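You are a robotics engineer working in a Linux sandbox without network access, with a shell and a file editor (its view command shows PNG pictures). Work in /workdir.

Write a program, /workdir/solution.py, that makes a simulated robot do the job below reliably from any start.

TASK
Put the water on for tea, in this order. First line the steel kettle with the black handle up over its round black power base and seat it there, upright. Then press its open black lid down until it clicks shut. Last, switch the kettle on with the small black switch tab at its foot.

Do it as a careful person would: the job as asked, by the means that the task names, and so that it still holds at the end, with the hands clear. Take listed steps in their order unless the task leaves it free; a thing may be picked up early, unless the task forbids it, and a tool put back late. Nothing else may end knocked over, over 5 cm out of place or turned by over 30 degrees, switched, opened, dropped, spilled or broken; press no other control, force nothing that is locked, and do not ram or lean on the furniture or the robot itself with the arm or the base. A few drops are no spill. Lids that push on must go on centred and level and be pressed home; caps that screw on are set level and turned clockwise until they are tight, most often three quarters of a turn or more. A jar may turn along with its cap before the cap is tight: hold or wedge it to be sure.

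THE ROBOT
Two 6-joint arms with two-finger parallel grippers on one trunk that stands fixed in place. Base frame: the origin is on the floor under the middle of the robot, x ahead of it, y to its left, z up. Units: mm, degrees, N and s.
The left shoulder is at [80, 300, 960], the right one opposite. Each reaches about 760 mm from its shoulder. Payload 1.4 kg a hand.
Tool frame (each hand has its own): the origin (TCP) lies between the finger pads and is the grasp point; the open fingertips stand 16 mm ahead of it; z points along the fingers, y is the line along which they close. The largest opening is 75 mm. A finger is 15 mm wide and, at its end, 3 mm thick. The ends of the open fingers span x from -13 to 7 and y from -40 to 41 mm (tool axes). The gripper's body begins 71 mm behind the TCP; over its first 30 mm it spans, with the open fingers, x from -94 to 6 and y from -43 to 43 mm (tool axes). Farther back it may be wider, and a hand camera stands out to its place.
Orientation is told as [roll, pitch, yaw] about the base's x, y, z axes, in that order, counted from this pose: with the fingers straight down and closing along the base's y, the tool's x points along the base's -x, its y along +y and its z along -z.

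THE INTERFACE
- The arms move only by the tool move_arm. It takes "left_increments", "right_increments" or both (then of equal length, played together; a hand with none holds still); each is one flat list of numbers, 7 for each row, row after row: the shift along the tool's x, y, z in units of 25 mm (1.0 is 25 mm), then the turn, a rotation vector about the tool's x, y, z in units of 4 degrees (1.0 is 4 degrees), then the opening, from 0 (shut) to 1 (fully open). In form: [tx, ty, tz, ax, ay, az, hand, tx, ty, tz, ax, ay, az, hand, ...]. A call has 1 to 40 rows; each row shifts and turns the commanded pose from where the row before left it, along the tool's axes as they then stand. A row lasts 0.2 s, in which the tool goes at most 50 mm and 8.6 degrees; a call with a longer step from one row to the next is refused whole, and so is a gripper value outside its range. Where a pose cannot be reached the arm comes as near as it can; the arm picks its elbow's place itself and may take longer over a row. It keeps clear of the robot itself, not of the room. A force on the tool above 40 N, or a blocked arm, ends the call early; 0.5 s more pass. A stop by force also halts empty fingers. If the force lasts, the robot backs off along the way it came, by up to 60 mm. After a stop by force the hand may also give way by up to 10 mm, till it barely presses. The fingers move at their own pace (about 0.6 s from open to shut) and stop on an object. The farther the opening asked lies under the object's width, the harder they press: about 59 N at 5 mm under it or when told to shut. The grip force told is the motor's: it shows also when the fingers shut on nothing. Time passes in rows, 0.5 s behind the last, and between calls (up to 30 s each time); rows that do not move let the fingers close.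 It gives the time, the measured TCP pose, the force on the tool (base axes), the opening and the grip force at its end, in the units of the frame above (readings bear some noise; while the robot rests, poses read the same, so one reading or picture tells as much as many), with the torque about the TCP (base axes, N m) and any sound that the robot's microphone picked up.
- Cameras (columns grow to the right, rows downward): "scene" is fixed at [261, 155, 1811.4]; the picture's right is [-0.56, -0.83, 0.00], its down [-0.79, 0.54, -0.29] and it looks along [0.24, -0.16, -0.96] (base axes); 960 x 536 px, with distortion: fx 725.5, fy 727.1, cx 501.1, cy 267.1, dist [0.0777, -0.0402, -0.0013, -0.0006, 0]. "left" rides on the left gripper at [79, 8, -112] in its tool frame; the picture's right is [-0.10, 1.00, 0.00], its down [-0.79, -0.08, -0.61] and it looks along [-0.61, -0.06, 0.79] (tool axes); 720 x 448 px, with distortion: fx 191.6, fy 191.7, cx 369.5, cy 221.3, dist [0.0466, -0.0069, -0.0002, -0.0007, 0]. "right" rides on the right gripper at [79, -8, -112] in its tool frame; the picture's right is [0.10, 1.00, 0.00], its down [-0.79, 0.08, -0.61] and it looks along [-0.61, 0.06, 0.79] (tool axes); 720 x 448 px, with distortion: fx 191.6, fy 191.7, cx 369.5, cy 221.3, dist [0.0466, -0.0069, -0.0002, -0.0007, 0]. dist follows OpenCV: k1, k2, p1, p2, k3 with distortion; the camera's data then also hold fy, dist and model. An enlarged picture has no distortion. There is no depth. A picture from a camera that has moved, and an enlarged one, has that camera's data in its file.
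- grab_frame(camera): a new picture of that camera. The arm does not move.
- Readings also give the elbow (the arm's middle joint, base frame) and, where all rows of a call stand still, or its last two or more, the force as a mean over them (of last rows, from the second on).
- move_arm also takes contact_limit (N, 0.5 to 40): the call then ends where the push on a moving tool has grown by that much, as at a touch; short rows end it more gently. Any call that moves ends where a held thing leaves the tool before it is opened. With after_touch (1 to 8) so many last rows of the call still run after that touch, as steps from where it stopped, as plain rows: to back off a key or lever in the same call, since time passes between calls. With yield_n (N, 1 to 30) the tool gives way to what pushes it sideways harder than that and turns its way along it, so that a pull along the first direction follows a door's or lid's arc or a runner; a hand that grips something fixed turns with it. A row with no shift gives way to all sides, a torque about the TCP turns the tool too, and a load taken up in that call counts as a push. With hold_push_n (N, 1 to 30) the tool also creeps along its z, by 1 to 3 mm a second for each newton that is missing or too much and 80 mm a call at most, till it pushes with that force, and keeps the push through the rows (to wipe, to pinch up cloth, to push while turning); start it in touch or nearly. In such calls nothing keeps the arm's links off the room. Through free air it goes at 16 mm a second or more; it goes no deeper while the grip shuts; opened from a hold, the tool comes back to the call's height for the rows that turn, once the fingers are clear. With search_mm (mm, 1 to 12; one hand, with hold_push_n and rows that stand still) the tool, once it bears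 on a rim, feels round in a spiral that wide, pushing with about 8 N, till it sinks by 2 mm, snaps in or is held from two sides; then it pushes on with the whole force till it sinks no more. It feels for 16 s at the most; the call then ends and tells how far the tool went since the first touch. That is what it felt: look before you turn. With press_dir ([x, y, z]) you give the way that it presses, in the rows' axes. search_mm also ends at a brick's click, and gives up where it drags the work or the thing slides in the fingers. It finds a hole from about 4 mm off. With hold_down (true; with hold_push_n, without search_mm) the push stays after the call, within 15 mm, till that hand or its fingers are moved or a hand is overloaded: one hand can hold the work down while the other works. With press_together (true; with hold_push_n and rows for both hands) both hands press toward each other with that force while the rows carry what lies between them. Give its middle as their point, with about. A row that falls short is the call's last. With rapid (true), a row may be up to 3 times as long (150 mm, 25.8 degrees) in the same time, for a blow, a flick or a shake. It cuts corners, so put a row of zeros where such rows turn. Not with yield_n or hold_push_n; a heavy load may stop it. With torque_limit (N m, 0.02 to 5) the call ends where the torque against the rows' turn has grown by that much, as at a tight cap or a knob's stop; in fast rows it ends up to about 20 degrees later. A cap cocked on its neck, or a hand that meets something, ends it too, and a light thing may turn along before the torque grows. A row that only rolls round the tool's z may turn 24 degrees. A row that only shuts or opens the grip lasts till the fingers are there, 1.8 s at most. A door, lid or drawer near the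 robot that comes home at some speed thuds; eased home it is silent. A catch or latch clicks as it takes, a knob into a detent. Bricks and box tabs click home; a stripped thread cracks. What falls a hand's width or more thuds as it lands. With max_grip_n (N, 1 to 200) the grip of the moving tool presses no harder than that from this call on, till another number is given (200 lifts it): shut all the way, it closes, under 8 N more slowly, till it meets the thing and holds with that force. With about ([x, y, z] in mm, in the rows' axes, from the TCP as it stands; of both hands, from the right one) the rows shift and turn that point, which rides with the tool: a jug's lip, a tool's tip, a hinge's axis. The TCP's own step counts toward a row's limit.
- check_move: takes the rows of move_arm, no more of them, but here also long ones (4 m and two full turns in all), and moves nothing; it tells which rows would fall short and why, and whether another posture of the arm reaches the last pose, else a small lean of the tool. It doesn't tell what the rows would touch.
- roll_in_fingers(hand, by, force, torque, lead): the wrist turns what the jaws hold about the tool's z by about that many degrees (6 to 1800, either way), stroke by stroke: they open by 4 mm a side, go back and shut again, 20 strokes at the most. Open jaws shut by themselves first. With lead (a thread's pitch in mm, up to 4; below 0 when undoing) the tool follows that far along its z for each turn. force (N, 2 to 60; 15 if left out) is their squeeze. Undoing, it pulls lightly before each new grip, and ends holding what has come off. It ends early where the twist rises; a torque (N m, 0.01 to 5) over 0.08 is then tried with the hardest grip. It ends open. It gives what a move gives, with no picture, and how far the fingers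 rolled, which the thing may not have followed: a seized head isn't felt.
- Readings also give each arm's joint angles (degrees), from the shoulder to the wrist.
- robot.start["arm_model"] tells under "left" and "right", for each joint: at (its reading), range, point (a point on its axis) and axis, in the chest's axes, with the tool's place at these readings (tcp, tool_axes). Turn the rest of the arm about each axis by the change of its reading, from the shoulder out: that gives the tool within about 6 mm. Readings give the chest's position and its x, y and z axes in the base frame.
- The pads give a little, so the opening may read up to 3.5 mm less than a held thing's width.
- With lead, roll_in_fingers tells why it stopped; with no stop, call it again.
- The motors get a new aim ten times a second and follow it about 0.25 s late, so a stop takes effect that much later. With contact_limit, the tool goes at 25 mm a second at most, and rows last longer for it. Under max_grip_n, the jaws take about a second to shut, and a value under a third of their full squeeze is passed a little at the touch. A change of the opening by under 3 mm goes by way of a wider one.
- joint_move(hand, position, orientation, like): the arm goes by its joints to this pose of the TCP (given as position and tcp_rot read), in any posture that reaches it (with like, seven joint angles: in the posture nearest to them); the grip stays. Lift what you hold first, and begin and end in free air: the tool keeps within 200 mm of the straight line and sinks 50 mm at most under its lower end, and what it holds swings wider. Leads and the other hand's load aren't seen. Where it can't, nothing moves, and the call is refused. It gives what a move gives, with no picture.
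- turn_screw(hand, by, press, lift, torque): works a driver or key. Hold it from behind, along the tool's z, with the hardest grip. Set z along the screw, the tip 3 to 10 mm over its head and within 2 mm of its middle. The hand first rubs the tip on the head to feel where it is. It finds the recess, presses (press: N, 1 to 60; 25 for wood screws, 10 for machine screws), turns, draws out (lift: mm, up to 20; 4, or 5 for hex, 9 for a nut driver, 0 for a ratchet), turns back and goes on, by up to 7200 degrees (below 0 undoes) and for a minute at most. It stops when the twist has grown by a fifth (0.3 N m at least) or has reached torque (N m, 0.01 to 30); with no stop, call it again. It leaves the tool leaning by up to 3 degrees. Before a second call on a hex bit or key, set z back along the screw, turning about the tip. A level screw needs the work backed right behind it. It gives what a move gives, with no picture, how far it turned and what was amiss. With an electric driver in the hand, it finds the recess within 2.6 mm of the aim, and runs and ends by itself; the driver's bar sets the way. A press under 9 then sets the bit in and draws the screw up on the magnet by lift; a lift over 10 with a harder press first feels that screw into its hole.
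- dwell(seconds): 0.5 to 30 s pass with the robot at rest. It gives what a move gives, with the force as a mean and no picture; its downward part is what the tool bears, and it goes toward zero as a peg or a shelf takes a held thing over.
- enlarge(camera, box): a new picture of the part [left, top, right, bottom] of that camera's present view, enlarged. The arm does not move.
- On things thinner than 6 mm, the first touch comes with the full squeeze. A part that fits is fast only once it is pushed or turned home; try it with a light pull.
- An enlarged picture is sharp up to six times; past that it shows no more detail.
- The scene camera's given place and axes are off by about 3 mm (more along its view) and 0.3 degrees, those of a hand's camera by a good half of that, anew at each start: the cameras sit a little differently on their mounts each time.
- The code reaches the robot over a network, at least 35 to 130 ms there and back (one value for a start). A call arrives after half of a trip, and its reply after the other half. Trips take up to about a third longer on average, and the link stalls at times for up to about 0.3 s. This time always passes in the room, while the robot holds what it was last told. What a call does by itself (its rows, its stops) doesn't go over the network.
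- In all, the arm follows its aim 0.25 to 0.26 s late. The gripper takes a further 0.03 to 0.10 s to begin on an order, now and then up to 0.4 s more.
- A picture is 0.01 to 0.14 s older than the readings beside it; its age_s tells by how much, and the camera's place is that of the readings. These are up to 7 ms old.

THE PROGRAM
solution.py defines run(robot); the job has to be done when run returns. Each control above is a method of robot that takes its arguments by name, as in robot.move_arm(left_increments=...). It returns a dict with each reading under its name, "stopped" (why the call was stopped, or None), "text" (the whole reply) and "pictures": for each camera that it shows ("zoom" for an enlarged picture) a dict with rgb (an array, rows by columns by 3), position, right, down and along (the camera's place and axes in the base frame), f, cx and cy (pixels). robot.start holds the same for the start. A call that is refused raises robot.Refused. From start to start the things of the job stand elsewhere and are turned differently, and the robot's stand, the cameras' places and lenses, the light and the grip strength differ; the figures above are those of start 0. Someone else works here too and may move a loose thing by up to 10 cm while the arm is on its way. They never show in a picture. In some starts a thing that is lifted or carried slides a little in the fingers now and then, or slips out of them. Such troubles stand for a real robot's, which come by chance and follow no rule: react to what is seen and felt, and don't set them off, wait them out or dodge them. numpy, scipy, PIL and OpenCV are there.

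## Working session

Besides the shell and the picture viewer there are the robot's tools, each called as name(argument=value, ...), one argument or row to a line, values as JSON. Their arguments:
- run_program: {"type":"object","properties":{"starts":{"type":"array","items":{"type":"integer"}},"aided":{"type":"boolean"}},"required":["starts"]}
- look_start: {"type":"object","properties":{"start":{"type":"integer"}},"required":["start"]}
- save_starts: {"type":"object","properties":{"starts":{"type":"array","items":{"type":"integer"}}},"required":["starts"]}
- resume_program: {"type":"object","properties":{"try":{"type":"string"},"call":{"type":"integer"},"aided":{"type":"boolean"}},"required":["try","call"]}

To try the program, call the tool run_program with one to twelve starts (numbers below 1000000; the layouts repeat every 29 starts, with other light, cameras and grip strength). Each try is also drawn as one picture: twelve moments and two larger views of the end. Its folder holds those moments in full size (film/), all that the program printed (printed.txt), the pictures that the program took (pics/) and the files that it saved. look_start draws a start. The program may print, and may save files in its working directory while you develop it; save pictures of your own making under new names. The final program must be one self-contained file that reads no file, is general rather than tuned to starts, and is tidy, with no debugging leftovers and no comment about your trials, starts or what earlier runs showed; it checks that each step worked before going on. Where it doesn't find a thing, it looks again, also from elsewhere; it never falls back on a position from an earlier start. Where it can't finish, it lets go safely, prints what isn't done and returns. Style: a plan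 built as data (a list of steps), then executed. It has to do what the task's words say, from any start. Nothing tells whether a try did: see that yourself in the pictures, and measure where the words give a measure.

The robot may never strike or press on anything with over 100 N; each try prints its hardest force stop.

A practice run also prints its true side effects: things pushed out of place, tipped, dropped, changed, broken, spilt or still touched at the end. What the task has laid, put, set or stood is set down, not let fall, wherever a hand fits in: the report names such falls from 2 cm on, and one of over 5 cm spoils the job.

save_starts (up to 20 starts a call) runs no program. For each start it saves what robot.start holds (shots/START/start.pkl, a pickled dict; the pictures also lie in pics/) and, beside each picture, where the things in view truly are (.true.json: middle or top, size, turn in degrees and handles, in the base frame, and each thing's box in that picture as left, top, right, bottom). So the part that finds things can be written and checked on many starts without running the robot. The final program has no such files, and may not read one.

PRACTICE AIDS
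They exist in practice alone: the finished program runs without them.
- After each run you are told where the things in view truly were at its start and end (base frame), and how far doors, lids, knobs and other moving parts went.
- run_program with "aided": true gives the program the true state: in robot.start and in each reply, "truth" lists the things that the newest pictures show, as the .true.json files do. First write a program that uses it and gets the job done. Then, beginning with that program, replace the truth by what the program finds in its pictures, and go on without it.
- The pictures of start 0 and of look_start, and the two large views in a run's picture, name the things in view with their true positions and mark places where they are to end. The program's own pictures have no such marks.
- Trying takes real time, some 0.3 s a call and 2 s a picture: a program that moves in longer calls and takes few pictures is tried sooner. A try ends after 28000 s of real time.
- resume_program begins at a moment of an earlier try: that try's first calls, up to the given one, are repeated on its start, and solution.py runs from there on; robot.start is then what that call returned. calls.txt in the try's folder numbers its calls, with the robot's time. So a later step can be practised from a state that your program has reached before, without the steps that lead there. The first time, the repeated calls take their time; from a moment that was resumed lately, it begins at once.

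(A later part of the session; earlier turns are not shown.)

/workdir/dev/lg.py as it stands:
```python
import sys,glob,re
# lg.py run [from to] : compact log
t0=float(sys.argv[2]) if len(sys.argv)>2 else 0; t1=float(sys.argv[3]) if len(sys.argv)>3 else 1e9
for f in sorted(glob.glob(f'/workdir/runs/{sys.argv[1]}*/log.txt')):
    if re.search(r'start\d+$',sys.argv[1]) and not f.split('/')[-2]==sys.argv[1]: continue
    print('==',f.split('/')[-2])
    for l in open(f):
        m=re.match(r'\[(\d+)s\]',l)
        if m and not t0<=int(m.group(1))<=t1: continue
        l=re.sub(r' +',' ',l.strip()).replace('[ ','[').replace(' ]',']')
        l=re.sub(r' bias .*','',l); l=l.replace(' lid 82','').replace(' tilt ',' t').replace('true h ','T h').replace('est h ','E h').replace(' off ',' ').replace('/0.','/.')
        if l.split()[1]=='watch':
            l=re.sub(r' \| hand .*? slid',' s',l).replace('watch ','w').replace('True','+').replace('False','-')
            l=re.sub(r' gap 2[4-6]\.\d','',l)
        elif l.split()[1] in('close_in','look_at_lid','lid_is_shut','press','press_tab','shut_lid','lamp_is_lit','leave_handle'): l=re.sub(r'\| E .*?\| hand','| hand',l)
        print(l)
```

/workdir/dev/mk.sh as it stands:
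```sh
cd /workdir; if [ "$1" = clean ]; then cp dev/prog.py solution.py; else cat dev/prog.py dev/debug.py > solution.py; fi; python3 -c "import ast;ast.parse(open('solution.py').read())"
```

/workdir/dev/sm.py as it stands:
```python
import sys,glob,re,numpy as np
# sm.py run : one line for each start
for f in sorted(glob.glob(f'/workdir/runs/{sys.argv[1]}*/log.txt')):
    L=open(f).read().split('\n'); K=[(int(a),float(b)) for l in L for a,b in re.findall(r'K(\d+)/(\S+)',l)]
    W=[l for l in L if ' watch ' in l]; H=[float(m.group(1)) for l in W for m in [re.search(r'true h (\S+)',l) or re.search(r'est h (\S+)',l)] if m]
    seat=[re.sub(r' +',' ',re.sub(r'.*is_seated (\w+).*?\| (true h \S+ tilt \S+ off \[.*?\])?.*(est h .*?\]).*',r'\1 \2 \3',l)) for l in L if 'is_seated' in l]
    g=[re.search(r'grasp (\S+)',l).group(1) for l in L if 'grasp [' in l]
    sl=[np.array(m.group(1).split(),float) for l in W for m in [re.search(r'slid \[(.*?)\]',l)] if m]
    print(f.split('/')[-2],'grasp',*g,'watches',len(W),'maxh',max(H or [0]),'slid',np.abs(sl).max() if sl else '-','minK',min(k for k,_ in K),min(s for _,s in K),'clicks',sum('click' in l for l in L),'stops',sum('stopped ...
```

run_program(
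  starts=[15,37,44],
  aided=true,
)

```text
start 15: the program ran to its end; ended at 151 s after 158 calls; force stops 0; side effects: none; picture: runs/033_start15/film.png
truly, at the start (base frame, mm): kettle middle [517.0, 24.0, 858.0], turned 131.0 degrees; kettle base top [683.0, 240.0, 777.0], turned -122.0 degrees; kettle lid middle [502.0, 40.0, 1016.0], turned to 81.8 degrees (shut 0.0, open 82.0); kettle switch middle [574.0, 105.0, 782.0], turned to 0.0 degrees (shut 0.0, open 14.0); kettle base middle [683.0, 240.0, 771.0], turned -32.0 degrees; gym card middle [677.0, -65.0, 761.0], turned -130.0 degrees; library card middle [730.0, -118.0, 761.0], turned -135.0 degrees; old drive middle [799.0, -247.0, 765.0], turned -50.0 degrees
truly, at the end (base frame, mm): kettle middle [658.0, 219.0, 874.0], turned -140.0 degrees; kettle base top [683.0, 240.0, 777.0], turned -122.0 degrees; kettle lid middle [679.0, 237.0, 975.0], turned to -0.0 degrees (shut 0.0, open 82.0); kettle switch middle [578.0, 277.0, 789.0], turned to 14.0 degrees (shut 0.0, open 14.0); kettle base middle [683.0, 240.0, 771.0], turned -32.0 degrees
truly, parts that move: kettle lid turns from 0 (shut) to 82 (open) degrees: 81.8 at the start, -0 to 81.9 on the way, -0 at the end; kettle switch turns from 0 (shut) to 14 (open) degrees: 0 at the start, 0 to 14 on the way, 14 at the end; card shredder power button slides from 0 (shut) to 2 (open) mm: -0 at the start, -0 to -0 on the way, -0 at the end
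The kettle is on its base, shut and switched on.

start 37: the program ran to its end; ended at 113 s after 111 calls; force stops 0; side effects: none; picture: runs/033_start37/film.png
truly, at the start (base frame, mm): kettle middle [555.0, -76.0, 858.0], turned -135.0 degrees; kettle base top [723.0, 160.0, 777.0], turned 48.0 degrees; kettle lid middle [540.0, -92.0, 1016.0], turned to 81.8 degrees (shut 0.0, open 82.0); kettle switch middle [469.0, -25.0, 782.0], turned to 0.0 degrees (shut 0.0, open 14.0); gym card middle [672.0, -206.0, 761.0], turned -130.0 degrees; library card middle [725.0, -259.0, 761.0], turned -135.0 degrees; kettle base middle [723.0, 160.0, 771.0], turned 138.0 degrees; old drive middle [799.0, -318.0, 765.0], turned -50.0 degrees; card shredder power button middle [822.0, -182.0, 930.0], slid to -0.0 (shut 0.0, open 2.0)
truly, at the end (base frame, mm): kettle middle [698.0, 141.0, 874.0], turned -146.0 degrees; kettle lid middle [721.0, 156.0, 975.0], turned to -0.0 degrees (shut 0.0, open 82.0); kettle switch middle [625.0, 207.0, 789.0], turned to 14.0 degrees (shut 0.0, open 14.0); kettle base middle [723.0, 160.0, 771.0], turned 138.0 degrees; gym card middle [672.0, -206.0, 761.0], turned -130.0 degrees; library card middle [725.0, -259.0, 761.0], turned -135.0 degrees; card shredder middle [834.0, -85.0, 860.0], turned -45.0 degrees
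truly, parts that move: kettle lid turns from 0 (shut) to 82 (open) degrees: 81.8 at the start, -0 to 81.9 on the way, -0 at the end; kettle switch turns from 0 (shut) to 14 (open) degrees: 0 at the start, 0 to 14 on the way, 14 at the end; card shredder power button slides from 0 (shut) to 2 (open) mm: -0 at the start, -0 to -0 on the way, -0 at the end; drive dock erase button slides from 0 (shut) to 2 (open) mm: -0 at the start, -0 to -0 on the way, -0 at the end
The kettle is on its base, shut and switched on.

start 44: the program ran to its end; ended at 153 s after 162 calls; force stops 0; side effects: none; picture: runs/033_start44/film.png
truly, at the start (base frame, mm): kettle middle [517.0, 24.0, 858.0], turned 131.0 degrees; kettle base top [683.0, 240.0, 777.0], turned -122.0 degrees; kettle lid middle [502.0, 40.0, 1016.0], turned to 81.8 degrees (shut 0.0, open 82.0); kettle switch middle [574.0, 105.0, 782.0], turned to 0.0 degrees (shut 0.0, open 14.0); kettle base middle [683.0, 240.0, 771.0], turned -32.0 degrees; gym card middle [677.0, -65.0, 761.0], turned -130.0 degrees; library card middle [730.0, -118.0, 761.0], turned -135.0 degrees; old drive middle [799.0, -247.0, 765.0], turned -50.0 degrees
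truly, at the end (base frame, mm): kettle middle [660.0, 218.0, 874.0], turned -140.0 degrees; kettle lid middle [681.0, 235.0, 975.0], turned to -0.0 degrees (shut 0.0, open 82.0); kettle switch middle [580.0, 276.0, 789.0], turned to 14.0 degrees (shut 0.0, open 14.0); kettle base middle [683.0, 240.0, 771.0], turned -32.0 degrees
truly, parts that move: kettle lid turns from 0 (shut) to 82 (open) degrees: 81.8 at the start, -0 to 82 on the way, -0 at the end; kettle switch turns from 0 (shut) to 14 (open) degrees: 0 at the start, 0 to 14 on the way, 14 at the end; card shredder power button slides from 0 (shut) to 2 (open) mm: -0 at the start, -0 to -0 on the way, -0 at the end
The kettle is on its base, shut and switched on.
```

```bash
cd /workdir; python3 dev/sm.py 033 | cut -c1-250; python3 dev/lg.py 033_start15 0 100 | cut -c1-180
```

```text
033_start15 grasp [2] [0] watches 16 maxh 44.0 slid 2.0 minK 65 0.81 clicks 2 stops 0 refused 0 trouble 0 | True true h 16 tilt 0.1 off [-1. -0.9] est h 17 tilt 0.0/0.7 off [-0.6 0.2] [151s] real 285 cpu 34
033_start37 grasp [0] watches 12 maxh 44.0 slid 2.3 minK 70 0.9 clicks 2 stops 0 refused 0 trouble 0 | True true h 16 tilt 0.1 off [ 1.1 -1.6] est h 17 tilt 0.0/0.6 off [ 2. -0.4] [113s] real 214 cpu 30
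033_start44 grasp [2] [0] watches 16 maxh 42.0 slid 3.2 minK 65 0.8 clicks 2 stops 0 refused 0 trouble 0 | True true h 16 tilt 0.1 off [ 1. -1.9] est h 17 tilt 0.0/0.6 off [ 1.4 -1.5] [153s] real 292 cpu 32
== 033_start15
[1s] survey K108/.91 B79/.88 | T h0 t0.0 [-145.4 -240.3] | E h-0 t0.4/.0 [-146.7 -241.8]
[21s] survey K107/.91 b81/.90 | T h0 t0.0 [-145.4 -240.3] | E h-1 t0.4/.0 [-146.7 -241.8]
[24s] approach | T h0 t0.0 [-145.4 -240.3] | E h-1 t0.4/.0 [-146.7 -241.8] grasp [2] q [59. 13. 145. -51. 143. -65.]
[28s] close_in K104/.98 K109/.99 | T h0 t0.0 [-145.4 -240.3] | hand [134.3 40.1 189.9]
[30s] close_in K107/.98 | T h0 t0.0 [-145.4 -240.3] | hand [109.2 14.8 184.7]
[32s] close_in K101/.96 | T h0 t0.0 [-145.4 -240.3] | hand [96.2 1.3 179.7]
[34s] take_handle K100/.94 | T h-0 t0.2 [-146. -239.] | E h-1 t0.4/.0 [-146.7 -241.8] | hand [94.4 2. 181.1] slid [0.9 1.2 0.8] gap 25.7 F 56.1
[37s] lift_kettle | T h17 t0.9 [-146.4 -244.5] | E h28 t2.4/.0 [-142.1 -248.8] | hand [90.2 2.6 206.7] slid [0.9 1.2 0.8] gap 25.7 F 55.8
[37s] wK102/.95 K96/.87 | T h18 t1.1 [-146.3 -245.3] | E h22 t1.5/.0 [-147.4 -246.3] s [1.2 1.6 0.8] F 55.8
[38s] wK102/.95 K102/.86 | T h23 t1.9 [-141.7 -252.6] | E h25 t2.3/.0 [-142. -253.5] s [1.2 1.8 0.8] F 55.8
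[40s] wK103/.95 K104/.85 | T h24 t1.9 [-139. -247.5] | E h24 t2.3/.0 [-139.7 -248.5] s [1.2 1.6 0.8] F 55.7
[42s] wK104/.98 K104/.85 | T h16 t2.4 [-143.6 -231.] | E h15 t2.2/.0 [-144.7 -232.7] s [1.1 2. 0.7] F 55.9
[51s] set_down | T h-0 t0.1 [-145.8 -247.3] | E h-13 t1.9/.0 [-152. -241.5] | hand [94.3 2.5 181.7]
[54s] leave_handle K96/.99 | T h-0 t0.1 [-145.8 -247.3] | hand [164.7 64. 193.]
[54s] put_down | T h-0 t0.1 [-145.8 -247.3] | E h-13 t1.9/.0 [-152. -241.5] | hand [164.7 64. 193.]
[54s] survey K113/.90 b79/.88 | T h-0 t0.1 [-145.8 -247.3] | E h-3 t0.3/.0 [-146.8 -248.8] | hand [164.7 64. 193.]
[62s] survey K113/.90 b79/.88 | T h-0 t0.1 [-145.8 -247.3] | E h-2 t0.3/.0 [-147.1 -248.6] | hand [244.4 -6.1 451.9]
[64s] approach | T h-0 t0.1 [-145.8 -247.3] | E h-2 t0.3/.0 [-147.1 -248.6] | hand [158.3 -65.8 192.6] grasp [0] q [3. 19. 133. -38. 26. 57.]
[68s] close_in K106/.96 K104/.98 | T h-0 t0.1 [-145.8 -247.3] | hand [135.2 -40.8 189.1]
[71s] close_in K101/.98 | T h-0 t0.1 [-145.8 -247.3] | hand [112. -12.8 184.]
[73s] close_in K94/.98 | T h-0 t0.1 [-145.8 -247.3] | hand [96.8 -0.7 180.2]
[75s] take_handle K99/.97 | T h-0 t0.1 [-146.8 -248.2] | E h-2 t0.3/.0 [-147.1 -248.6] | hand [95.4 -3. 177.8] slid [-0.8 0.1 -0.7] gap 25.4 F 56.5
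[78s] lift_kettle | T h13 t0.7 [-148.6 -246.9] | E h20 t1.7/.0 [-141. -247.2] | hand [92.7 -4.5 198.5] slid [-0.8 0.1 -0.7] gap 25.5 F 56.1
[78s] w+ K98/.94 K89/.83 b71/.79 | T h15 t0.8 [-147.8 -246.8] | E h17 t0.3/.0 [-147.5 -248.2] s [-1.1 0.9 -0.9] F 56.1
[80s] w+ K95/.88 K92/.81 b71/.79 | T h41 t2.3 [-135.1 -245.] | E h42 t2.2/.0 [-136.3 -246.] s [-1.1 1.2 -0.9] F 56.1
[83s] w+ K94/.89 K90/.83 b67/.74 | T h36 t1.3 [-112.6 -211.] | E h36 t1.2/.0 [-114.4 -212.4] s [-1.2 1. -0.9] F 55.9
[84s] w+ K95/.90 K87/.83 b69/.77 | T h34 t1.2 [-97.3 -178.3] | E h35 t0.8/.0 [-97.5 -180.6] s [-1.3 1. -0.8] F 56.6
[86s] w+ K99/.94 K107/.92 b54/.67 | T h36 t1.0 [-79.2 -145.1] | E h38 t0.8/.0 [-80.1 -145.8] s [-1.3 1. -0.7] F 56.0
[87s] w+ K99/.96 K73/1.00 b47/.67 | T h34 t0.5 [-64.4 -116.2] | E h36 t0.2/.0 [-64.5 -117.2] s [-1.2 1.1 -0.8] F 56.1
[89s] w+ K96/.95 K108/1.00 b46/.73 | T h38 t0.5 [-46.9 -88.3] | E h36 t0.3/.0 [-48.1 -88.8] s [-1.1 1.3 -0.9] F 55.6
[91s] w+ K93/.89 K110/1.00 b38/.68 | T h44 t0.9 [-29.9 -56.3] | E h44 t0.7/.0 [-30.7 -56.9] s [-1.2 1.2 -0.7] F 56.1
[93s] w+ K95/.90 K111/.99 B22/.88 | T h34 t1.3 [-17.7 -25.6] | E h35 t0.9/.6 [-18.5 -26.] s [-1.1 1.3 -0.8] F 55.9
[94s] w+ K99/.94 K102/.97 B38/.93 | T h40 t0.3 [2.3 0.3] | E h39 t0.4/.1 [3.5 0.7] s [-1.2 1.3 -0.7] F 55.9
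[96s] w+ K99/.94 K102/.98 B38/.90 | T h22 t1.2 [-4.6 0.6] | E h22 t1.0/.3 [-4.2 0.9] s [-1.2 1.3 -0.7] F 55.8
[98s] w+ K99/.94 K106/.99 B38/.84 | T h24 t0.5 [-1.3 0.1] | E h22 t0.4/.1 [-1. 0.2] s [-1.1 1.2 -0.8] F 55.3
[98s] carry_kettle | T h24 t0.5 [-1.3 0.1] | E h22 t0.4/.1 [-1. 0.2] | hand [95.3 -3.6 178.] slid [-1.1 1.2 -0.8] gap 25.5 F 55.3
```

```bash
cd /workdir; sh dev/mk.sh clean; cp dev/prog.py dev/prog_v2.py
```

```text
(no output)
```

run_program(
  starts=[30],
)

```text
start 30: the program ran to its end; ended at 206 s after 242 calls; force stops 0; side effects: none; picture: runs/034_start30/film.png
truly, at the start (base frame, mm): kettle middle [494.0, -86.0, 858.0], turned -135.0 degrees; kettle base top [718.0, 118.0, 777.0], turned 172.0 degrees; kettle lid middle [479.0, -102.0, 1016.0], turned to 81.8 degrees (shut 0.0, open 82.0); kettle switch middle [409.0, -35.0, 782.0], turned to 0.0 degrees (shut 0.0, open 14.0); gym card middle [612.0, -216.0, 761.0], turned -130.0 degrees; library card middle [665.0, -269.0, 761.0], turned -135.0 degrees; kettle base middle [718.0, 118.0, 771.0], turned -98.0 degrees; old drive middle [799.0, -389.0, 765.0], turned -50.0 degrees; card shredder power button middle [822.0, -252.0, 930.0], slid to -0.0 (shut 0.0, open 2.0)
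truly, at the end (base frame, mm): kettle middle [690.0, 102.0, 874.0], turned -149.0 degrees; kettle lid middle [714.0, 116.0, 975.0], turned to -0.0 degrees (shut 0.0, open 82.0); kettle switch middle [620.0, 172.0, 789.0], turned to 14.0 degrees (shut 0.0, open 14.0); kettle base middle [717.0, 118.0, 771.0], turned -98.0 degrees; gym card middle [612.0, -216.0, 761.0], turned -130.0 degrees; library card middle [665.0, -269.0, 761.0], turned -135.0 degrees
truly, parts that move: kettle lid turns from 0 (shut) to 82 (open) degrees: 81.8 at the start, -0 to 81.9 on the way, -0 at the end; kettle switch turns from 0 (shut) to 14 (open) degrees: 0 at the start, 0 to 14 on the way, 14 at the end; card shredder power button slides from 0 (shut) to 2 (open) mm: -0 at the start, -0 to -0 on the way, -0 at the end
While trying to seat the kettle on its base: the kettle has slid in the fingers.
The kettle is on its base, shut and switched on.
```

```bash
cd /workdir; sh dev/mk.sh
```

```text
(no output)
```

run_program(
  starts=[29,31,32,33,34,35,36,38,39,40,41,42],
  aided=true,
)

```text
start 29: the program ran to its end; ended at 111 s after 108 calls; force stops 0; side effects: none; picture: runs/035_start29/film.png
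truly, at the start (base frame, mm): kettle middle [522.0, -43.0, 858.0], turned -135.0 degrees; kettle base top [627.0, 175.0, 777.0], turned -145.0 degrees; kettle lid middle [507.0, -58.0, 1016.0], turned to 81.8 degrees (shut 0.0, open 82.0); kettle switch middle [436.0, 9.0, 782.0], turned to 0.0 degrees (shut 0.0, open 14.0); kettle base middle [627.0, 175.0, 771.0], turned -55.0 degrees; gym card middle [639.0, -173.0, 761.0], turned -130.0 degrees; library card middle [692.0, -226.0, 761.0], turned -135.0 degrees; old drive middle [764.0, -283.0, 765.0], turned -50.0 degrees; card shredder power button middle [787.0, -146.0, 930.0], slid to -0.0 (shut 0.0, open 2.0)
truly, at the end (base frame, mm): kettle middle [601.0, 154.0, 874.0], turned -148.0 degrees; kettle lid middle [625.0, 169.0, 975.0], turned to -0.0 degrees (shut 0.0, open 82.0); kettle switch middle [530.0, 222.0, 789.0], turned to 14.0 degrees (shut 0.0, open 14.0); kettle base middle [627.0, 175.0, 771.0], turned -55.0 degrees; gym card middle [639.0, -173.0, 761.0], turned -130.0 degrees; library card middle [692.0, -226.0, 761.0], turned -135.0 degrees
truly, parts that move: kettle lid turns from 0 (shut) to 82 (open) degrees: 81.8 at the start, -0 to 81.9 on the way, -0 at the end; kettle switch turns from 0 (shut) to 14 (open) degrees: 0 at the start, 0 to 14 on the way, 14 at the end; card shredder power button slides from 0 (shut) to 2 (open) mm: -0 at the start, -0 to -0 on the way, -0 at the end; drive dock erase button slides from 0 (shut) to 2 (open) mm: -0 at the start, -0 to -0 on the way, -0 at the end
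The kettle is on its base, shut and switched on.

start 31: the program ran to its end; ended at 111 s after 114 calls; force stops 0; side effects: none; picture: runs/035_start31/film.png
truly, at the start (base frame, mm): kettle middle [516.0, -70.0, 858.0], turned -176.0 degrees; kettle base top [709.0, 127.0, 777.0], turned -25.0 degrees; kettle lid middle [494.0, -72.0, 1016.0], turned to 81.8 degrees (shut 0.0, open 82.0); kettle switch middle [485.0, 25.0, 782.0], turned to 0.0 degrees (shut 0.0, open 14.0); gym card middle [676.0, -208.0, 761.0], turned -130.0 degrees; library card middle [729.0, -261.0, 761.0], turned -135.0 degrees; kettle base middle [709.0, 127.0, 771.0], turned 65.0 degrees; old drive middle [799.0, -389.0, 765.0], turned -50.0 degrees; card shredder power button middle [822.0, -252.0, 930.0], slid to -0.0 (shut 0.0, open 2.0)
truly, at the end (base frame, mm): kettle middle [681.0, 109.0, 874.0], turned -150.0 degrees; kettle lid middle [705.0, 123.0, 975.0], turned to -0.0 degrees (shut 0.0, open 82.0); kettle switch middle [612.0, 180.0, 789.0], turned to 14.0 degrees (shut 0.0, open 14.0); kettle base middle [709.0, 127.0, 771.0], turned 65.0 degrees; gym card middle [676.0, -208.0, 761.0], turned -130.0 degrees; library card middle [729.0, -261.0, 761.0], turned -135.0 degrees
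truly, parts that move: kettle lid turns from 0 (shut) to 82 (open) degrees: 81.8 at the start, -0 to 81.9 on the way, -0 at the end; kettle switch turns from 0 (shut) to 14 (open) degrees: 0 at the start, 0 to 14 on the way, 14 at the end; card shredder power button slides from 0 (shut) to 2 (open) mm: -0 at the start, -0 to -0 on the way, -0 at the end
The kettle is on its base, shut and switched on.

start 32: the program ran to its end; ended at 103 s after 111 calls; force stops 0; side effects: none; picture: runs/035_start32/film.png
truly, at the start (base frame, mm): kettle middle [550.0, 77.0, 858.0], turned -149.0 degrees; kettle base top [733.0, 267.0, 777.0], turned -125.0 degrees; kettle lid middle [532.0, 66.0, 1016.0], turned to 81.8 degrees (shut 0.0, open 82.0); kettle switch middle [480.0, 148.0, 782.0], turned to 0.0 degrees (shut 0.0, open 14.0); gym card middle [665.0, -127.0, 761.0], turned -130.0 degrees; kettle base middle [733.0, 267.0, 771.0], turned -35.0 degrees; library card middle [718.0, -180.0, 761.0], turned -135.0 degrees; old drive middle [799.0, -247.0, 765.0], turned -50.0 degrees
truly, at the end (base frame, mm): kettle middle [710.0, 242.0, 874.0], turned -138.0 degrees; kettle lid middle [731.0, 261.0, 975.0], turned to -0.0 degrees (shut 0.0, open 82.0); kettle switch middle [628.0, 297.0, 789.0], turned to 14.0 degrees (shut 0.0, open 14.0); kettle base middle [733.0, 267.0, 771.0], turned -35.0 degrees
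truly, parts that move: kettle lid turns from 0 (shut) to 82 (open) degrees: 81.8 at the start, -0 to 81.9 on the way, -0 at the end; kettle switch turns from 0 (shut) to 14 (open) degrees: 0 at the start, 0 to 14 on the way, 14 at the end; card shredder power button slides from 0 (shut) to 2 (open) mm: -0 at the start, -0 to -0 on the way, -0 at the end
The kettle is on its base, shut and switched on.

start 33: the program ran to its end; ended at 108 s after 113 calls; force stops 0; side effects: none; picture: runs/035_start33/film.png
truly, at the start (base frame, mm): kettle middle [486.0, -35.0, 858.0], turned -167.0 degrees; kettle base top [706.0, 142.0, 777.0], turned 51.0 degrees; kettle lid middle [465.0, -41.0, 1016.0], turned to 81.8 degrees (shut 0.0, open 82.0); kettle switch middle [440.0, 53.0, 782.0], turned to 0.0 degrees (shut 0.0, open 14.0); gym card middle [651.0, -162.0, 761.0], turned -130.0 degrees; library card middle [704.0, -215.0, 761.0], turned -135.0 degrees; kettle base middle [706.0, 142.0, 771.0], turned 141.0 degrees; old drive middle [764.0, -354.0, 765.0], turned -50.0 degrees; card shredder middle [799.0, -120.0, 860.0], turned -45.0 degrees
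truly, at the end (base frame, mm): kettle middle [680.0, 124.0, 874.0], turned -150.0 degrees; kettle lid middle [705.0, 138.0, 975.0], turned to -0.0 degrees (shut 0.0, open 82.0); kettle switch middle [612.0, 195.0, 789.0], turned to 14.0 degrees (shut 0.0, open 14.0); kettle base middle [706.0, 142.0, 771.0], turned 141.0 degrees; gym card middle [651.0, -162.0, 761.0], turned -130.0 degrees; old drive middle [764.0, -354.0, 765.0], turned -50.0 degrees; library card middle [704.0, -215.0, 761.0], turned -135.0 degrees
truly, parts that move: kettle lid turns from 0 (shut) to 82 (open) degrees: 81.8 at the start, -0 to 81.9 on the way, -0 at the end; kettle switch turns from 0 (shut) to 14 (open) degrees: 0 at the start, 0 to 14 on the way, 14 at the end; card shredder power button slides from 0 (shut) to 2 (open) mm: -0 at the start, -0 to -0 on the way, -0 at the end
The kettle is on its base, shut and switched on.

start 34: the program ran to its end; ended at 105 s after 116 calls; force stops 0; side effects: none; picture: runs/035_start34/film.png
truly, at the start (base frame, mm): kettle middle [587.0, 16.0, 858.0], turned -138.0 degrees; kettle base top [720.0, 215.0, 777.0], turned -139.0 degrees; kettle lid middle [571.0, 1.0, 1016.0], turned to 81.8 degrees (shut 0.0, open 82.0); kettle switch middle [504.0, 72.0, 782.0], turned to 0.0 degrees (shut 0.0, open 14.0); kettle base middle [720.0, 215.0, 771.0], turned -49.0 degrees; gym card middle [701.0, -112.0, 761.0], turned -130.0 degrees; library card middle [754.0, -165.0, 761.0], turned -135.0 degrees
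truly, at the end (base frame, mm): kettle middle [695.0, 193.0, 874.0], turned -141.0 degrees; kettle lid middle [717.0, 210.0, 975.0], turned to -0.0 degrees (shut 0.0, open 82.0); kettle switch middle [617.0, 253.0, 789.0], turned to 14.0 degrees (shut 0.0, open 14.0); kettle base middle [720.0, 215.0, 771.0], turned -49.0 degrees
truly, parts that move: kettle lid turns from 0 (shut) to 82 (open) degrees: 81.8 at the start, -0 to 81.8 on the way, -0 at the end; kettle switch turns from 0 (shut) to 14 (open) degrees: 0 at the start, 0 to 14 on the way, 14 at the end; card shredder power button slides from 0 (shut) to 2 (open) mm: -0 at the start, -0 to -0 on the way, -0 at the end
The kettle is on its base, shut and switched on.

start 35: the program ran to its end; ended at 102 s after 109 calls; force stops 0; side effects: none; picture: runs/035_start35/film.png
truly, at the start (base frame, mm): kettle middle [509.0, -57.0, 858.0], turned -135.0 degrees; kettle base top [727.0, 113.0, 777.0], turned -133.0 degrees; kettle lid middle [494.0, -73.0, 1016.0], turned to 81.8 degrees (shut 0.0, open 82.0); kettle switch middle [424.0, -6.0, 782.0], turned to 0.0 degrees (shut 0.0, open 14.0); gym card middle [626.0, -187.0, 761.0], turned -130.0 degrees; library card middle [680.0, -240.0, 761.0], turned -135.0 degrees; old drive middle [764.0, -354.0, 765.0], turned -50.0 degrees; kettle base middle [727.0, 113.0, 771.0], turned -43.0 degrees; card shredder power button middle [787.0, -217.0, 930.0], slid to -0.0 (shut 0.0, open 2.0); card shredder middle [799.0, -120.0, 860.0], turned -45.0 degrees
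truly, at the end (base frame, mm): kettle middle [700.0, 97.0, 874.0], turned -149.0 degrees; kettle lid middle [724.0, 111.0, 975.0], turned to -0.0 degrees (shut 0.0, open 82.0); kettle switch middle [631.0, 167.0, 789.0], turned to 14.0 degrees (shut 0.0, open 14.0); kettle base middle [727.0, 113.0, 771.0], turned -43.0 degrees; gym card middle [626.0, -187.0, 761.0], turned -130.0 degrees; library card middle [680.0, -240.0, 761.0], turned -135.0 degrees; card shredder middle [799.0, -120.0, 860.0], turned -45.0 degrees; old drive middle [764.0, -354.0, 765.0], turned -50.0 degrees; card shredder plug middle [946.0, 27.0, 890.0], turned -45.0 degrees
truly, parts that move: kettle lid turns from 0 (shut) to 82 (open) degrees: 81.8 at the start, -0 to 81.9 on the way, -0 at the end; kettle switch turns from 0 (shut) to 14 (open) degrees: 0 at the start, 0 to 14 on the way, 14 at the end; card shredder power button slides from 0 (shut) to 2 (open) mm: -0 at the start, -0 to -0 on the way, -0 at the end; drive dock erase button slides from 0 (shut) to 2 (open) mm: -0 at the start, -0 to -0 on the way, -0 at the end
The kettle is on its base, shut and switched on.

start 36: the program ran to its end; ended at 111 s after 112 calls; force stops 0; side effects: none; picture: runs/035_start36/film.png
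truly, at the start (base frame, mm): kettle middle [512.0, -93.0, 858.0], turned 141.0 degrees; kettle base top [704.0, 52.0, 777.0], turned 111.0 degrees; kettle lid middle [495.0, -79.0, 1016.0], turned to 81.8 degrees (shut 0.0, open 82.0); kettle switch middle [554.0, -2.0, 782.0], turned to 0.0 degrees (shut 0.0, open 14.0); gym card middle [622.0, -226.0, 761.0], turned -130.0 degrees; library card middle [675.0, -279.0, 761.0], turned -135.0 degrees; kettle base middle [704.0, 52.0, 771.0], turned -159.0 degrees; old drive middle [799.0, -389.0, 765.0], turned -50.0 degrees; card shredder power button middle [822.0, -252.0, 930.0], slid to -0.0 (shut 0.0, open 2.0)
truly, at the end (base frame, mm): kettle middle [673.0, 36.0, 874.0], turned -156.0 degrees; kettle lid middle [699.0, 47.0, 975.0], turned to -0.0 degrees (shut 0.0, open 82.0); kettle switch middle [613.0, 114.0, 789.0], turned to 14.0 degrees (shut 0.0, open 14.0); kettle base middle [704.0, 52.0, 771.0], turned -159.0 degrees; gym card middle [622.0, -226.0, 761.0], turned -130.0 degrees; library card middle [675.0, -279.0, 761.0], turned -135.0 degrees; card shredder middle [834.0, -156.0, 860.0], turned -45.0 degrees
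truly, parts that move: kettle lid turns from 0 (shut) to 82 (open) degrees: 81.8 at the start, -0 to 81.9 on the way, -0 at the end; kettle switch turns from 0 (shut) to 14 (open) degrees: 0 at the start, 0 to 14 on the way, 14 at the end; card shredder power button slides from 0 (shut) to 2 (open) mm: -0 at the start, -0 to -0 on the way, -0 at the end
The kettle is on its base, shut and switched on.

start 38: the program ran to its end; ended at 102 s after 107 calls; force stops 0; side effects: none; picture: runs/035_start38/film.png
truly, at the start (base frame, mm): kettle middle [538.0, 5.0, 858.0], turned -131.0 degrees; kettle base top [680.0, 243.0, 777.0], turned 129.0 degrees; kettle lid middle [524.0, -12.0, 1016.0], turned to 81.8 degrees (shut 0.0, open 82.0); kettle switch middle [449.0, 50.0, 782.0], turned to 0.0 degrees (shut 0.0, open 14.0); kettle base middle [680.0, 243.0, 771.0], turned -141.0 degrees; gym card middle [675.0, -138.0, 761.0], turned -130.0 degrees; library card middle [728.0, -191.0, 761.0], turned -135.0 degrees; old drive middle [799.0, -247.0, 765.0], turned -50.0 degrees
truly, at the end (base frame, mm): kettle middle [653.0, 221.0, 874.0], turned -139.0 degrees; kettle lid middle [675.0, 239.0, 975.0], turned to -0.0 degrees (shut 0.0, open 82.0); kettle switch middle [573.0, 278.0, 789.0], turned to 14.0 degrees (shut 0.0, open 14.0); kettle base middle [679.0, 243.0, 771.0], turned -141.0 degrees
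truly, parts that move: kettle lid turns from 0 (shut) to 82 (open) degrees: 81.8 at the start, -0 to 81.9 on the way, -0 at the end; kettle switch turns from 0 (shut) to 14 (open) degrees: 0 at the start, 0 to 14 on the way, 14 at the end; card shredder power button slides from 0 (shut) to 2 (open) mm: -0 at the start, -0 to -0 on the way, -0 at the end
The kettle is on its base, shut and switched on.

start 39: the program ran to its end; ended at 106 s after 109 calls; force stops 0; side effects: none; picture: runs/035_start39/film.png
truly, at the start (base frame, mm): kettle middle [541.0, -17.0, 858.0], turned 178.0 degrees; kettle base top [747.0, 161.0, 777.0], turned 68.0 degrees; kettle lid middle [519.0, -16.0, 1016.0], turned to 81.8 degrees (shut 0.0, open 82.0); kettle switch middle [520.0, 81.0, 782.0], turned to 0.0 degrees (shut 0.0, open 14.0); gym card middle [682.0, -132.0, 761.0], turned -130.0 degrees; library card middle [735.0, -185.0, 761.0], turned -135.0 degrees; kettle base middle [747.0, 161.0, 771.0], turned 158.0 degrees; old drive middle [799.0, -318.0, 765.0], turned -50.0 degrees; card shredder power button middle [822.0, -182.0, 930.0], slid to -0.0 (shut 0.0, open 2.0)
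truly, at the end (base frame, mm): kettle middle [720.0, 144.0, 874.0], turned -146.0 degrees; kettle lid middle [743.0, 160.0, 975.0], turned to -0.0 degrees (shut 0.0, open 82.0); kettle switch middle [646.0, 210.0, 789.0], turned to 14.0 degrees (shut 0.0, open 14.0); kettle base middle [747.0, 161.0, 771.0], turned 158.0 degrees; card shredder middle [834.0, -85.0, 860.0], turned -45.0 degrees
truly, parts that move: kettle lid turns from 0 (shut) to 82 (open) degrees: 81.8 at the start, -0 to 81.9 on the way, -0 at the end; kettle switch turns from 0 (shut) to 14 (open) degrees: 0 at the start, 0 to 14 on the way, 14 at the end; card shredder power button slides from 0 (shut) to 2 (open) mm: -0 at the start, -0 to -0 on the way, -0 at the end
The kettle is on its base, shut and switched on.

start 40: the program ran to its end; ended at 111 s after 104 calls; force stops 0; side effects: none; picture: runs/035_start40/film.png
truly, at the start (base frame, mm): kettle middle [493.0, -84.0, 858.0], turned -135.0 degrees; kettle base top [629.0, 137.0, 777.0], turned -86.0 degrees; kettle lid middle [478.0, -100.0, 1016.0], turned to 81.8 degrees (shut 0.0, open 82.0); kettle switch middle [407.0, -33.0, 782.0], turned to 0.0 degrees (shut 0.0, open 14.0); gym card middle [610.0, -214.0, 761.0], turned -130.0 degrees; library card middle [663.0, -267.0, 761.0], turned -135.0 degrees; kettle base middle [629.0, 137.0, 771.0], turned 4.0 degrees; old drive middle [728.0, -318.0, 765.0], turned -50.0 degrees; card shredder power button middle [752.0, -182.0, 930.0], slid to -0.0 (shut 0.0, open 2.0); card shredder middle [764.0, -85.0, 860.0], turned -45.0 degrees; backup drive middle [799.0, -389.0, 765.0], turned -45.0 degrees; drive dock erase button middle [822.0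, -260.0, 785.0], slid to -0.0 (shut 0.0, open 2.0)
truly, at the end (base frame, mm): kettle middle [603.0, 121.0, 874.0], turned -150.0 degrees; kettle lid middle [628.0, 134.0, 975.0], turned to -0.0 degrees (shut 0.0, open 82.0); kettle switch middle [535.0, 191.0, 789.0], turned to 14.0 degrees (shut 0.0, open 14.0); kettle base middle [629.0, 137.0, 771.0], turned 4.0 degrees; gym card middle [610.0, -214.0, 761.0], turned -130.0 degrees; library card middle [663.0, -267.0, 761.0], turned -135.0 degrees; old drive middle [728.0, -318.0, 765.0], turned -50.0 degrees; card shredder middle [764.0, -85.0, 860.0], turned -45.0 degrees
truly, parts that move: kettle lid turns from 0 (shut) to 82 (open) degrees: 81.8 at the start, -0 to 82 on the way, -0 at the end; kettle switch turns from 0 (shut) to 14 (open) degrees: 0 at the start, 0 to 14 on the way, 14 at the end; card shredder power button slides from 0 (shut) to 2 (open) mm: -0 at the start, -0 to -0 on the way, -0 at the end; drive dock erase button slides from 0 (shut) to 2 (open) mm: -0 at the start, -0 to -0 on the way, -0 at the end
The kettle is on its base, shut and switched on.

start 41: the program ran to its end; ended at 159 s after 173 calls; force stops 0; side effects: none; picture: runs/035_start41/film.png
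truly, at the start (base frame, mm): kettle middle [507.0, 47.0, 858.0], turned -147.0 degrees; kettle base top [726.0, 223.0, 777.0], turned 121.0 degrees; kettle lid middle [489.0, 34.0, 1016.0], turned to 81.8 degrees (shut 0.0, open 82.0); kettle switch middle [434.0, 114.0, 782.0], turned to 0.0 degrees (shut 0.0, open 14.0); gym card middle [669.0, -132.0, 761.0], turned -130.0 degrees; kettle base middle [726.0, 223.0, 771.0], turned -149.0 degrees; library card middle [722.0, -185.0, 761.0], turned -135.0 degrees; old drive middle [799.0, -247.0, 765.0], turned -50.0 degrees
truly, at the end (base frame, mm): kettle middle [702.0, 203.0, 874.0], turned -141.0 degrees; kettle lid middle [724.0, 221.0, 975.0], turned to -0.0 degrees (shut 0.0, open 82.0); kettle switch middle [623.0, 262.0, 789.0], turned to 14.0 degrees (shut 0.0, open 14.0); kettle base middle [726.0, 223.0, 771.0], turned -149.0 degrees; card shredder middle [834.0, -14.0, 860.0], turned -45.0 degrees
truly, parts that move: kettle lid turns from 0 (shut) to 82 (open) degrees: 81.8 at the start, -0 to 82 on the way, -0 at the end; kettle switch turns from 0 (shut) to 14 (open) degrees: 0 at the start, 0 to 14 on the way, 14 at the end; card shredder power button slides from 0 (shut) to 2 (open) mm: -0 at the start, -0 to -0 on the way, -0 at the end
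While trying to seat the kettle on its base: the kettle has slid in the fingers.
The kettle is on its base, shut and switched on.

start 42: the program ran to its end; ended at 107 s after 107 calls; force stops 0; side effects: none; picture: runs/035_start42/film.png
truly, at the start (base frame, mm): kettle middle [547.0, -68.0, 858.0], turned -135.0 degrees; kettle base top [682.0, 150.0, 777.0], turned 148.0 degrees; kettle lid middle [532.0, -84.0, 1016.0], turned to 81.8 degrees (shut 0.0, open 82.0); kettle switch middle [462.0, -17.0, 782.0], turned to 0.0 degrees (shut 0.0, open 14.0); gym card middle [665.0, -198.0, 761.0], turned -130.0 degrees; kettle base middle [682.0, 150.0, 771.0], turned -122.0 degrees; library card middle [718.0, -251.0, 761.0], turned -135.0 degrees; old drive middle [799.0, -318.0, 765.0], turned -50.0 degrees; card shredder power button middle [822.0, -182.0, 930.0], slid to -0.0 (shut 0.0, open 2.0)
truly, at the end (base frame, mm): kettle middle [656.0, 133.0, 874.0], turned -147.0 degrees; kettle lid middle [680.0, 148.0, 975.0], turned to -0.0 degrees (shut 0.0, open 82.0); kettle switch middle [584.0, 201.0, 789.0], turned to 14.0 degrees (shut 0.0, open 14.0); kettle base middle [682.0, 150.0, 771.0], turned -122.0 degrees; gym card middle [665.0, -198.0, 761.0], turned -130.0 degrees; library card middle [718.0, -251.0, 761.0], turned -135.0 degrees
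truly, parts that move: kettle lid turns from 0 (shut) to 82 (open) degrees: 81.8 at the start, -0 to 81.9 on the way, -0 at the end; kettle switch turns from 0 (shut) to 14 (open) degrees: 0 at the start, 0 to 14 on the way, 14 at the end; card shredder power button slides from 0 (shut) to 2 (open) mm: -0 at the start, -0 to -0 on the way, -0 at the end; drive dock erase button slides from 0 (shut) to 2 (open) mm: -0 at the start, -0 to -0 on the way, -0 at the end
The kettle is on its base, shut and switched on.
```

```bash
cd /workdir; python3 dev/sm.py 035 | cut -c1-250
```

```text
035_start29 grasp [0] watches 10 maxh 39.0 slid 2.7 minK 72 0.88 clicks 2 stops 0 refused 0 trouble 0 | True true h 16 tilt 0.1 off [ 0.5 -3.6] est h 17 tilt 0.0/0.6 off [ 0.3 -2.8] [111s] real 188 cpu 25
035_start31 grasp [0] watches 12 maxh 44.0 slid 3.0 minK 70 0.86 clicks 2 stops 0 refused 0 trouble 0 | True true h 16 tilt 0.1 off [-1. -2.] est h 17 tilt 0.0/0.5 off [-1.2 -0.5] [111s] real 181 cpu 25
035_start32 grasp [0] watches 12 maxh 40.0 slid 2.9 minK 67 0.91 clicks 2 stops 0 refused 0 trouble 0 | True true h 16 tilt 0.2 off [ 0.9 -4.1] est h 16 tilt 0.0/0.7 off [ 1.7 -1.8] [103s] real 181 cpu 26
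035_start33 grasp [0] watches 11 maxh 39.0 slid 2.3 minK 61 0.85 clicks 2 stops 0 refused 0 trouble 0 | True true h 16 tilt 0.1 off [ 1.6 -2.3] est h 17 tilt 0.0/0.6 off [ 1.4 -1.2] [108s] real 216 cpu 26
035_start34 grasp [0] watches 11 maxh 43.0 slid 4.0 minK 66 0.88 clicks 2 stops 0 refused 0 trouble 0 | True true h 16 tilt 0.1 off [ 0.1 -2.5] est h 17 tilt 0.0/0.4 off [ 0.1 -1.8] [105s] real 181 cpu 25
035_start35 grasp [0] watches 11 maxh 40.0 slid 2.0 minK 64 0.88 clicks 2 stops 0 refused 0 trouble 0 | True true h 16 tilt 0.1 off [0.4 0. ] est h 17 tilt 0.0/0.6 off [0.9 0.6] [102s] real 171 cpu 25
035_start36 grasp [0] watches 11 maxh 42.0 slid 1.6 minK 69 0.8 clicks 2 stops 0 refused 0 trouble 0 | True true h 16 tilt 0.2 off [-1.6 -3.6] est h 17 tilt 0.0/0.7 off [-0.7 -2. ] [111s] real 205 cpu 26
035_start38 grasp [0] watches 11 maxh 48.0 slid 3.0 minK 63 0.86 clicks 2 stops 0 refused 0 trouble 0 | True true h 16 tilt 0.2 off [-1.7 -1.6] est h 17 tilt 0.0/0.6 off [-2.2 0.3] [102s] real 212 cpu 27
035_start39 grasp [0] watches 12 maxh 49.0 slid 5.1 minK 65 0.87 clicks 2 stops 0 refused 0 trouble 0 | True true h 16 tilt 0.2 off [-0.6 0.8] est h 17 tilt 0.0/0.6 off [-0. 1.6] [106s] real 188 cpu 26
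035_start40 grasp [0] watches 10 maxh 44.0 slid 2.1 minK 72 0.87 clicks 2 stops 0 refused 0 trouble 0 | True true h 16 tilt 0.2 off [ 1.7 -0.7] est h 17 tilt 0.0/0.6 off [2.3 0.1] [111s] real 189 cpu 27
035_start41 grasp [0] [0] watches 17 maxh 43.0 slid 17.2 minK 20 0.26 clicks 2 stops 0 refused 2 trouble 1 | False true h -0 tilt 0.2 off [-205. -169.4] est h -0 tilt 0.1/0.0 off [-204.8 -170.6] ; True true h 16 tilt 0.2 off [ 0.7 -0.1] est h 17 tilt
035_start42 grasp [0] watches 10 maxh 39.0 slid 2.6 minK 60 0.65 clicks 2 stops 0 refused 0 trouble 0 | True true h 16 tilt 0.1 off [0.5 0.4] est h 16 tilt 0.0/0.3 off [0.8 1. ] [106s] real 185 cpu 27
```

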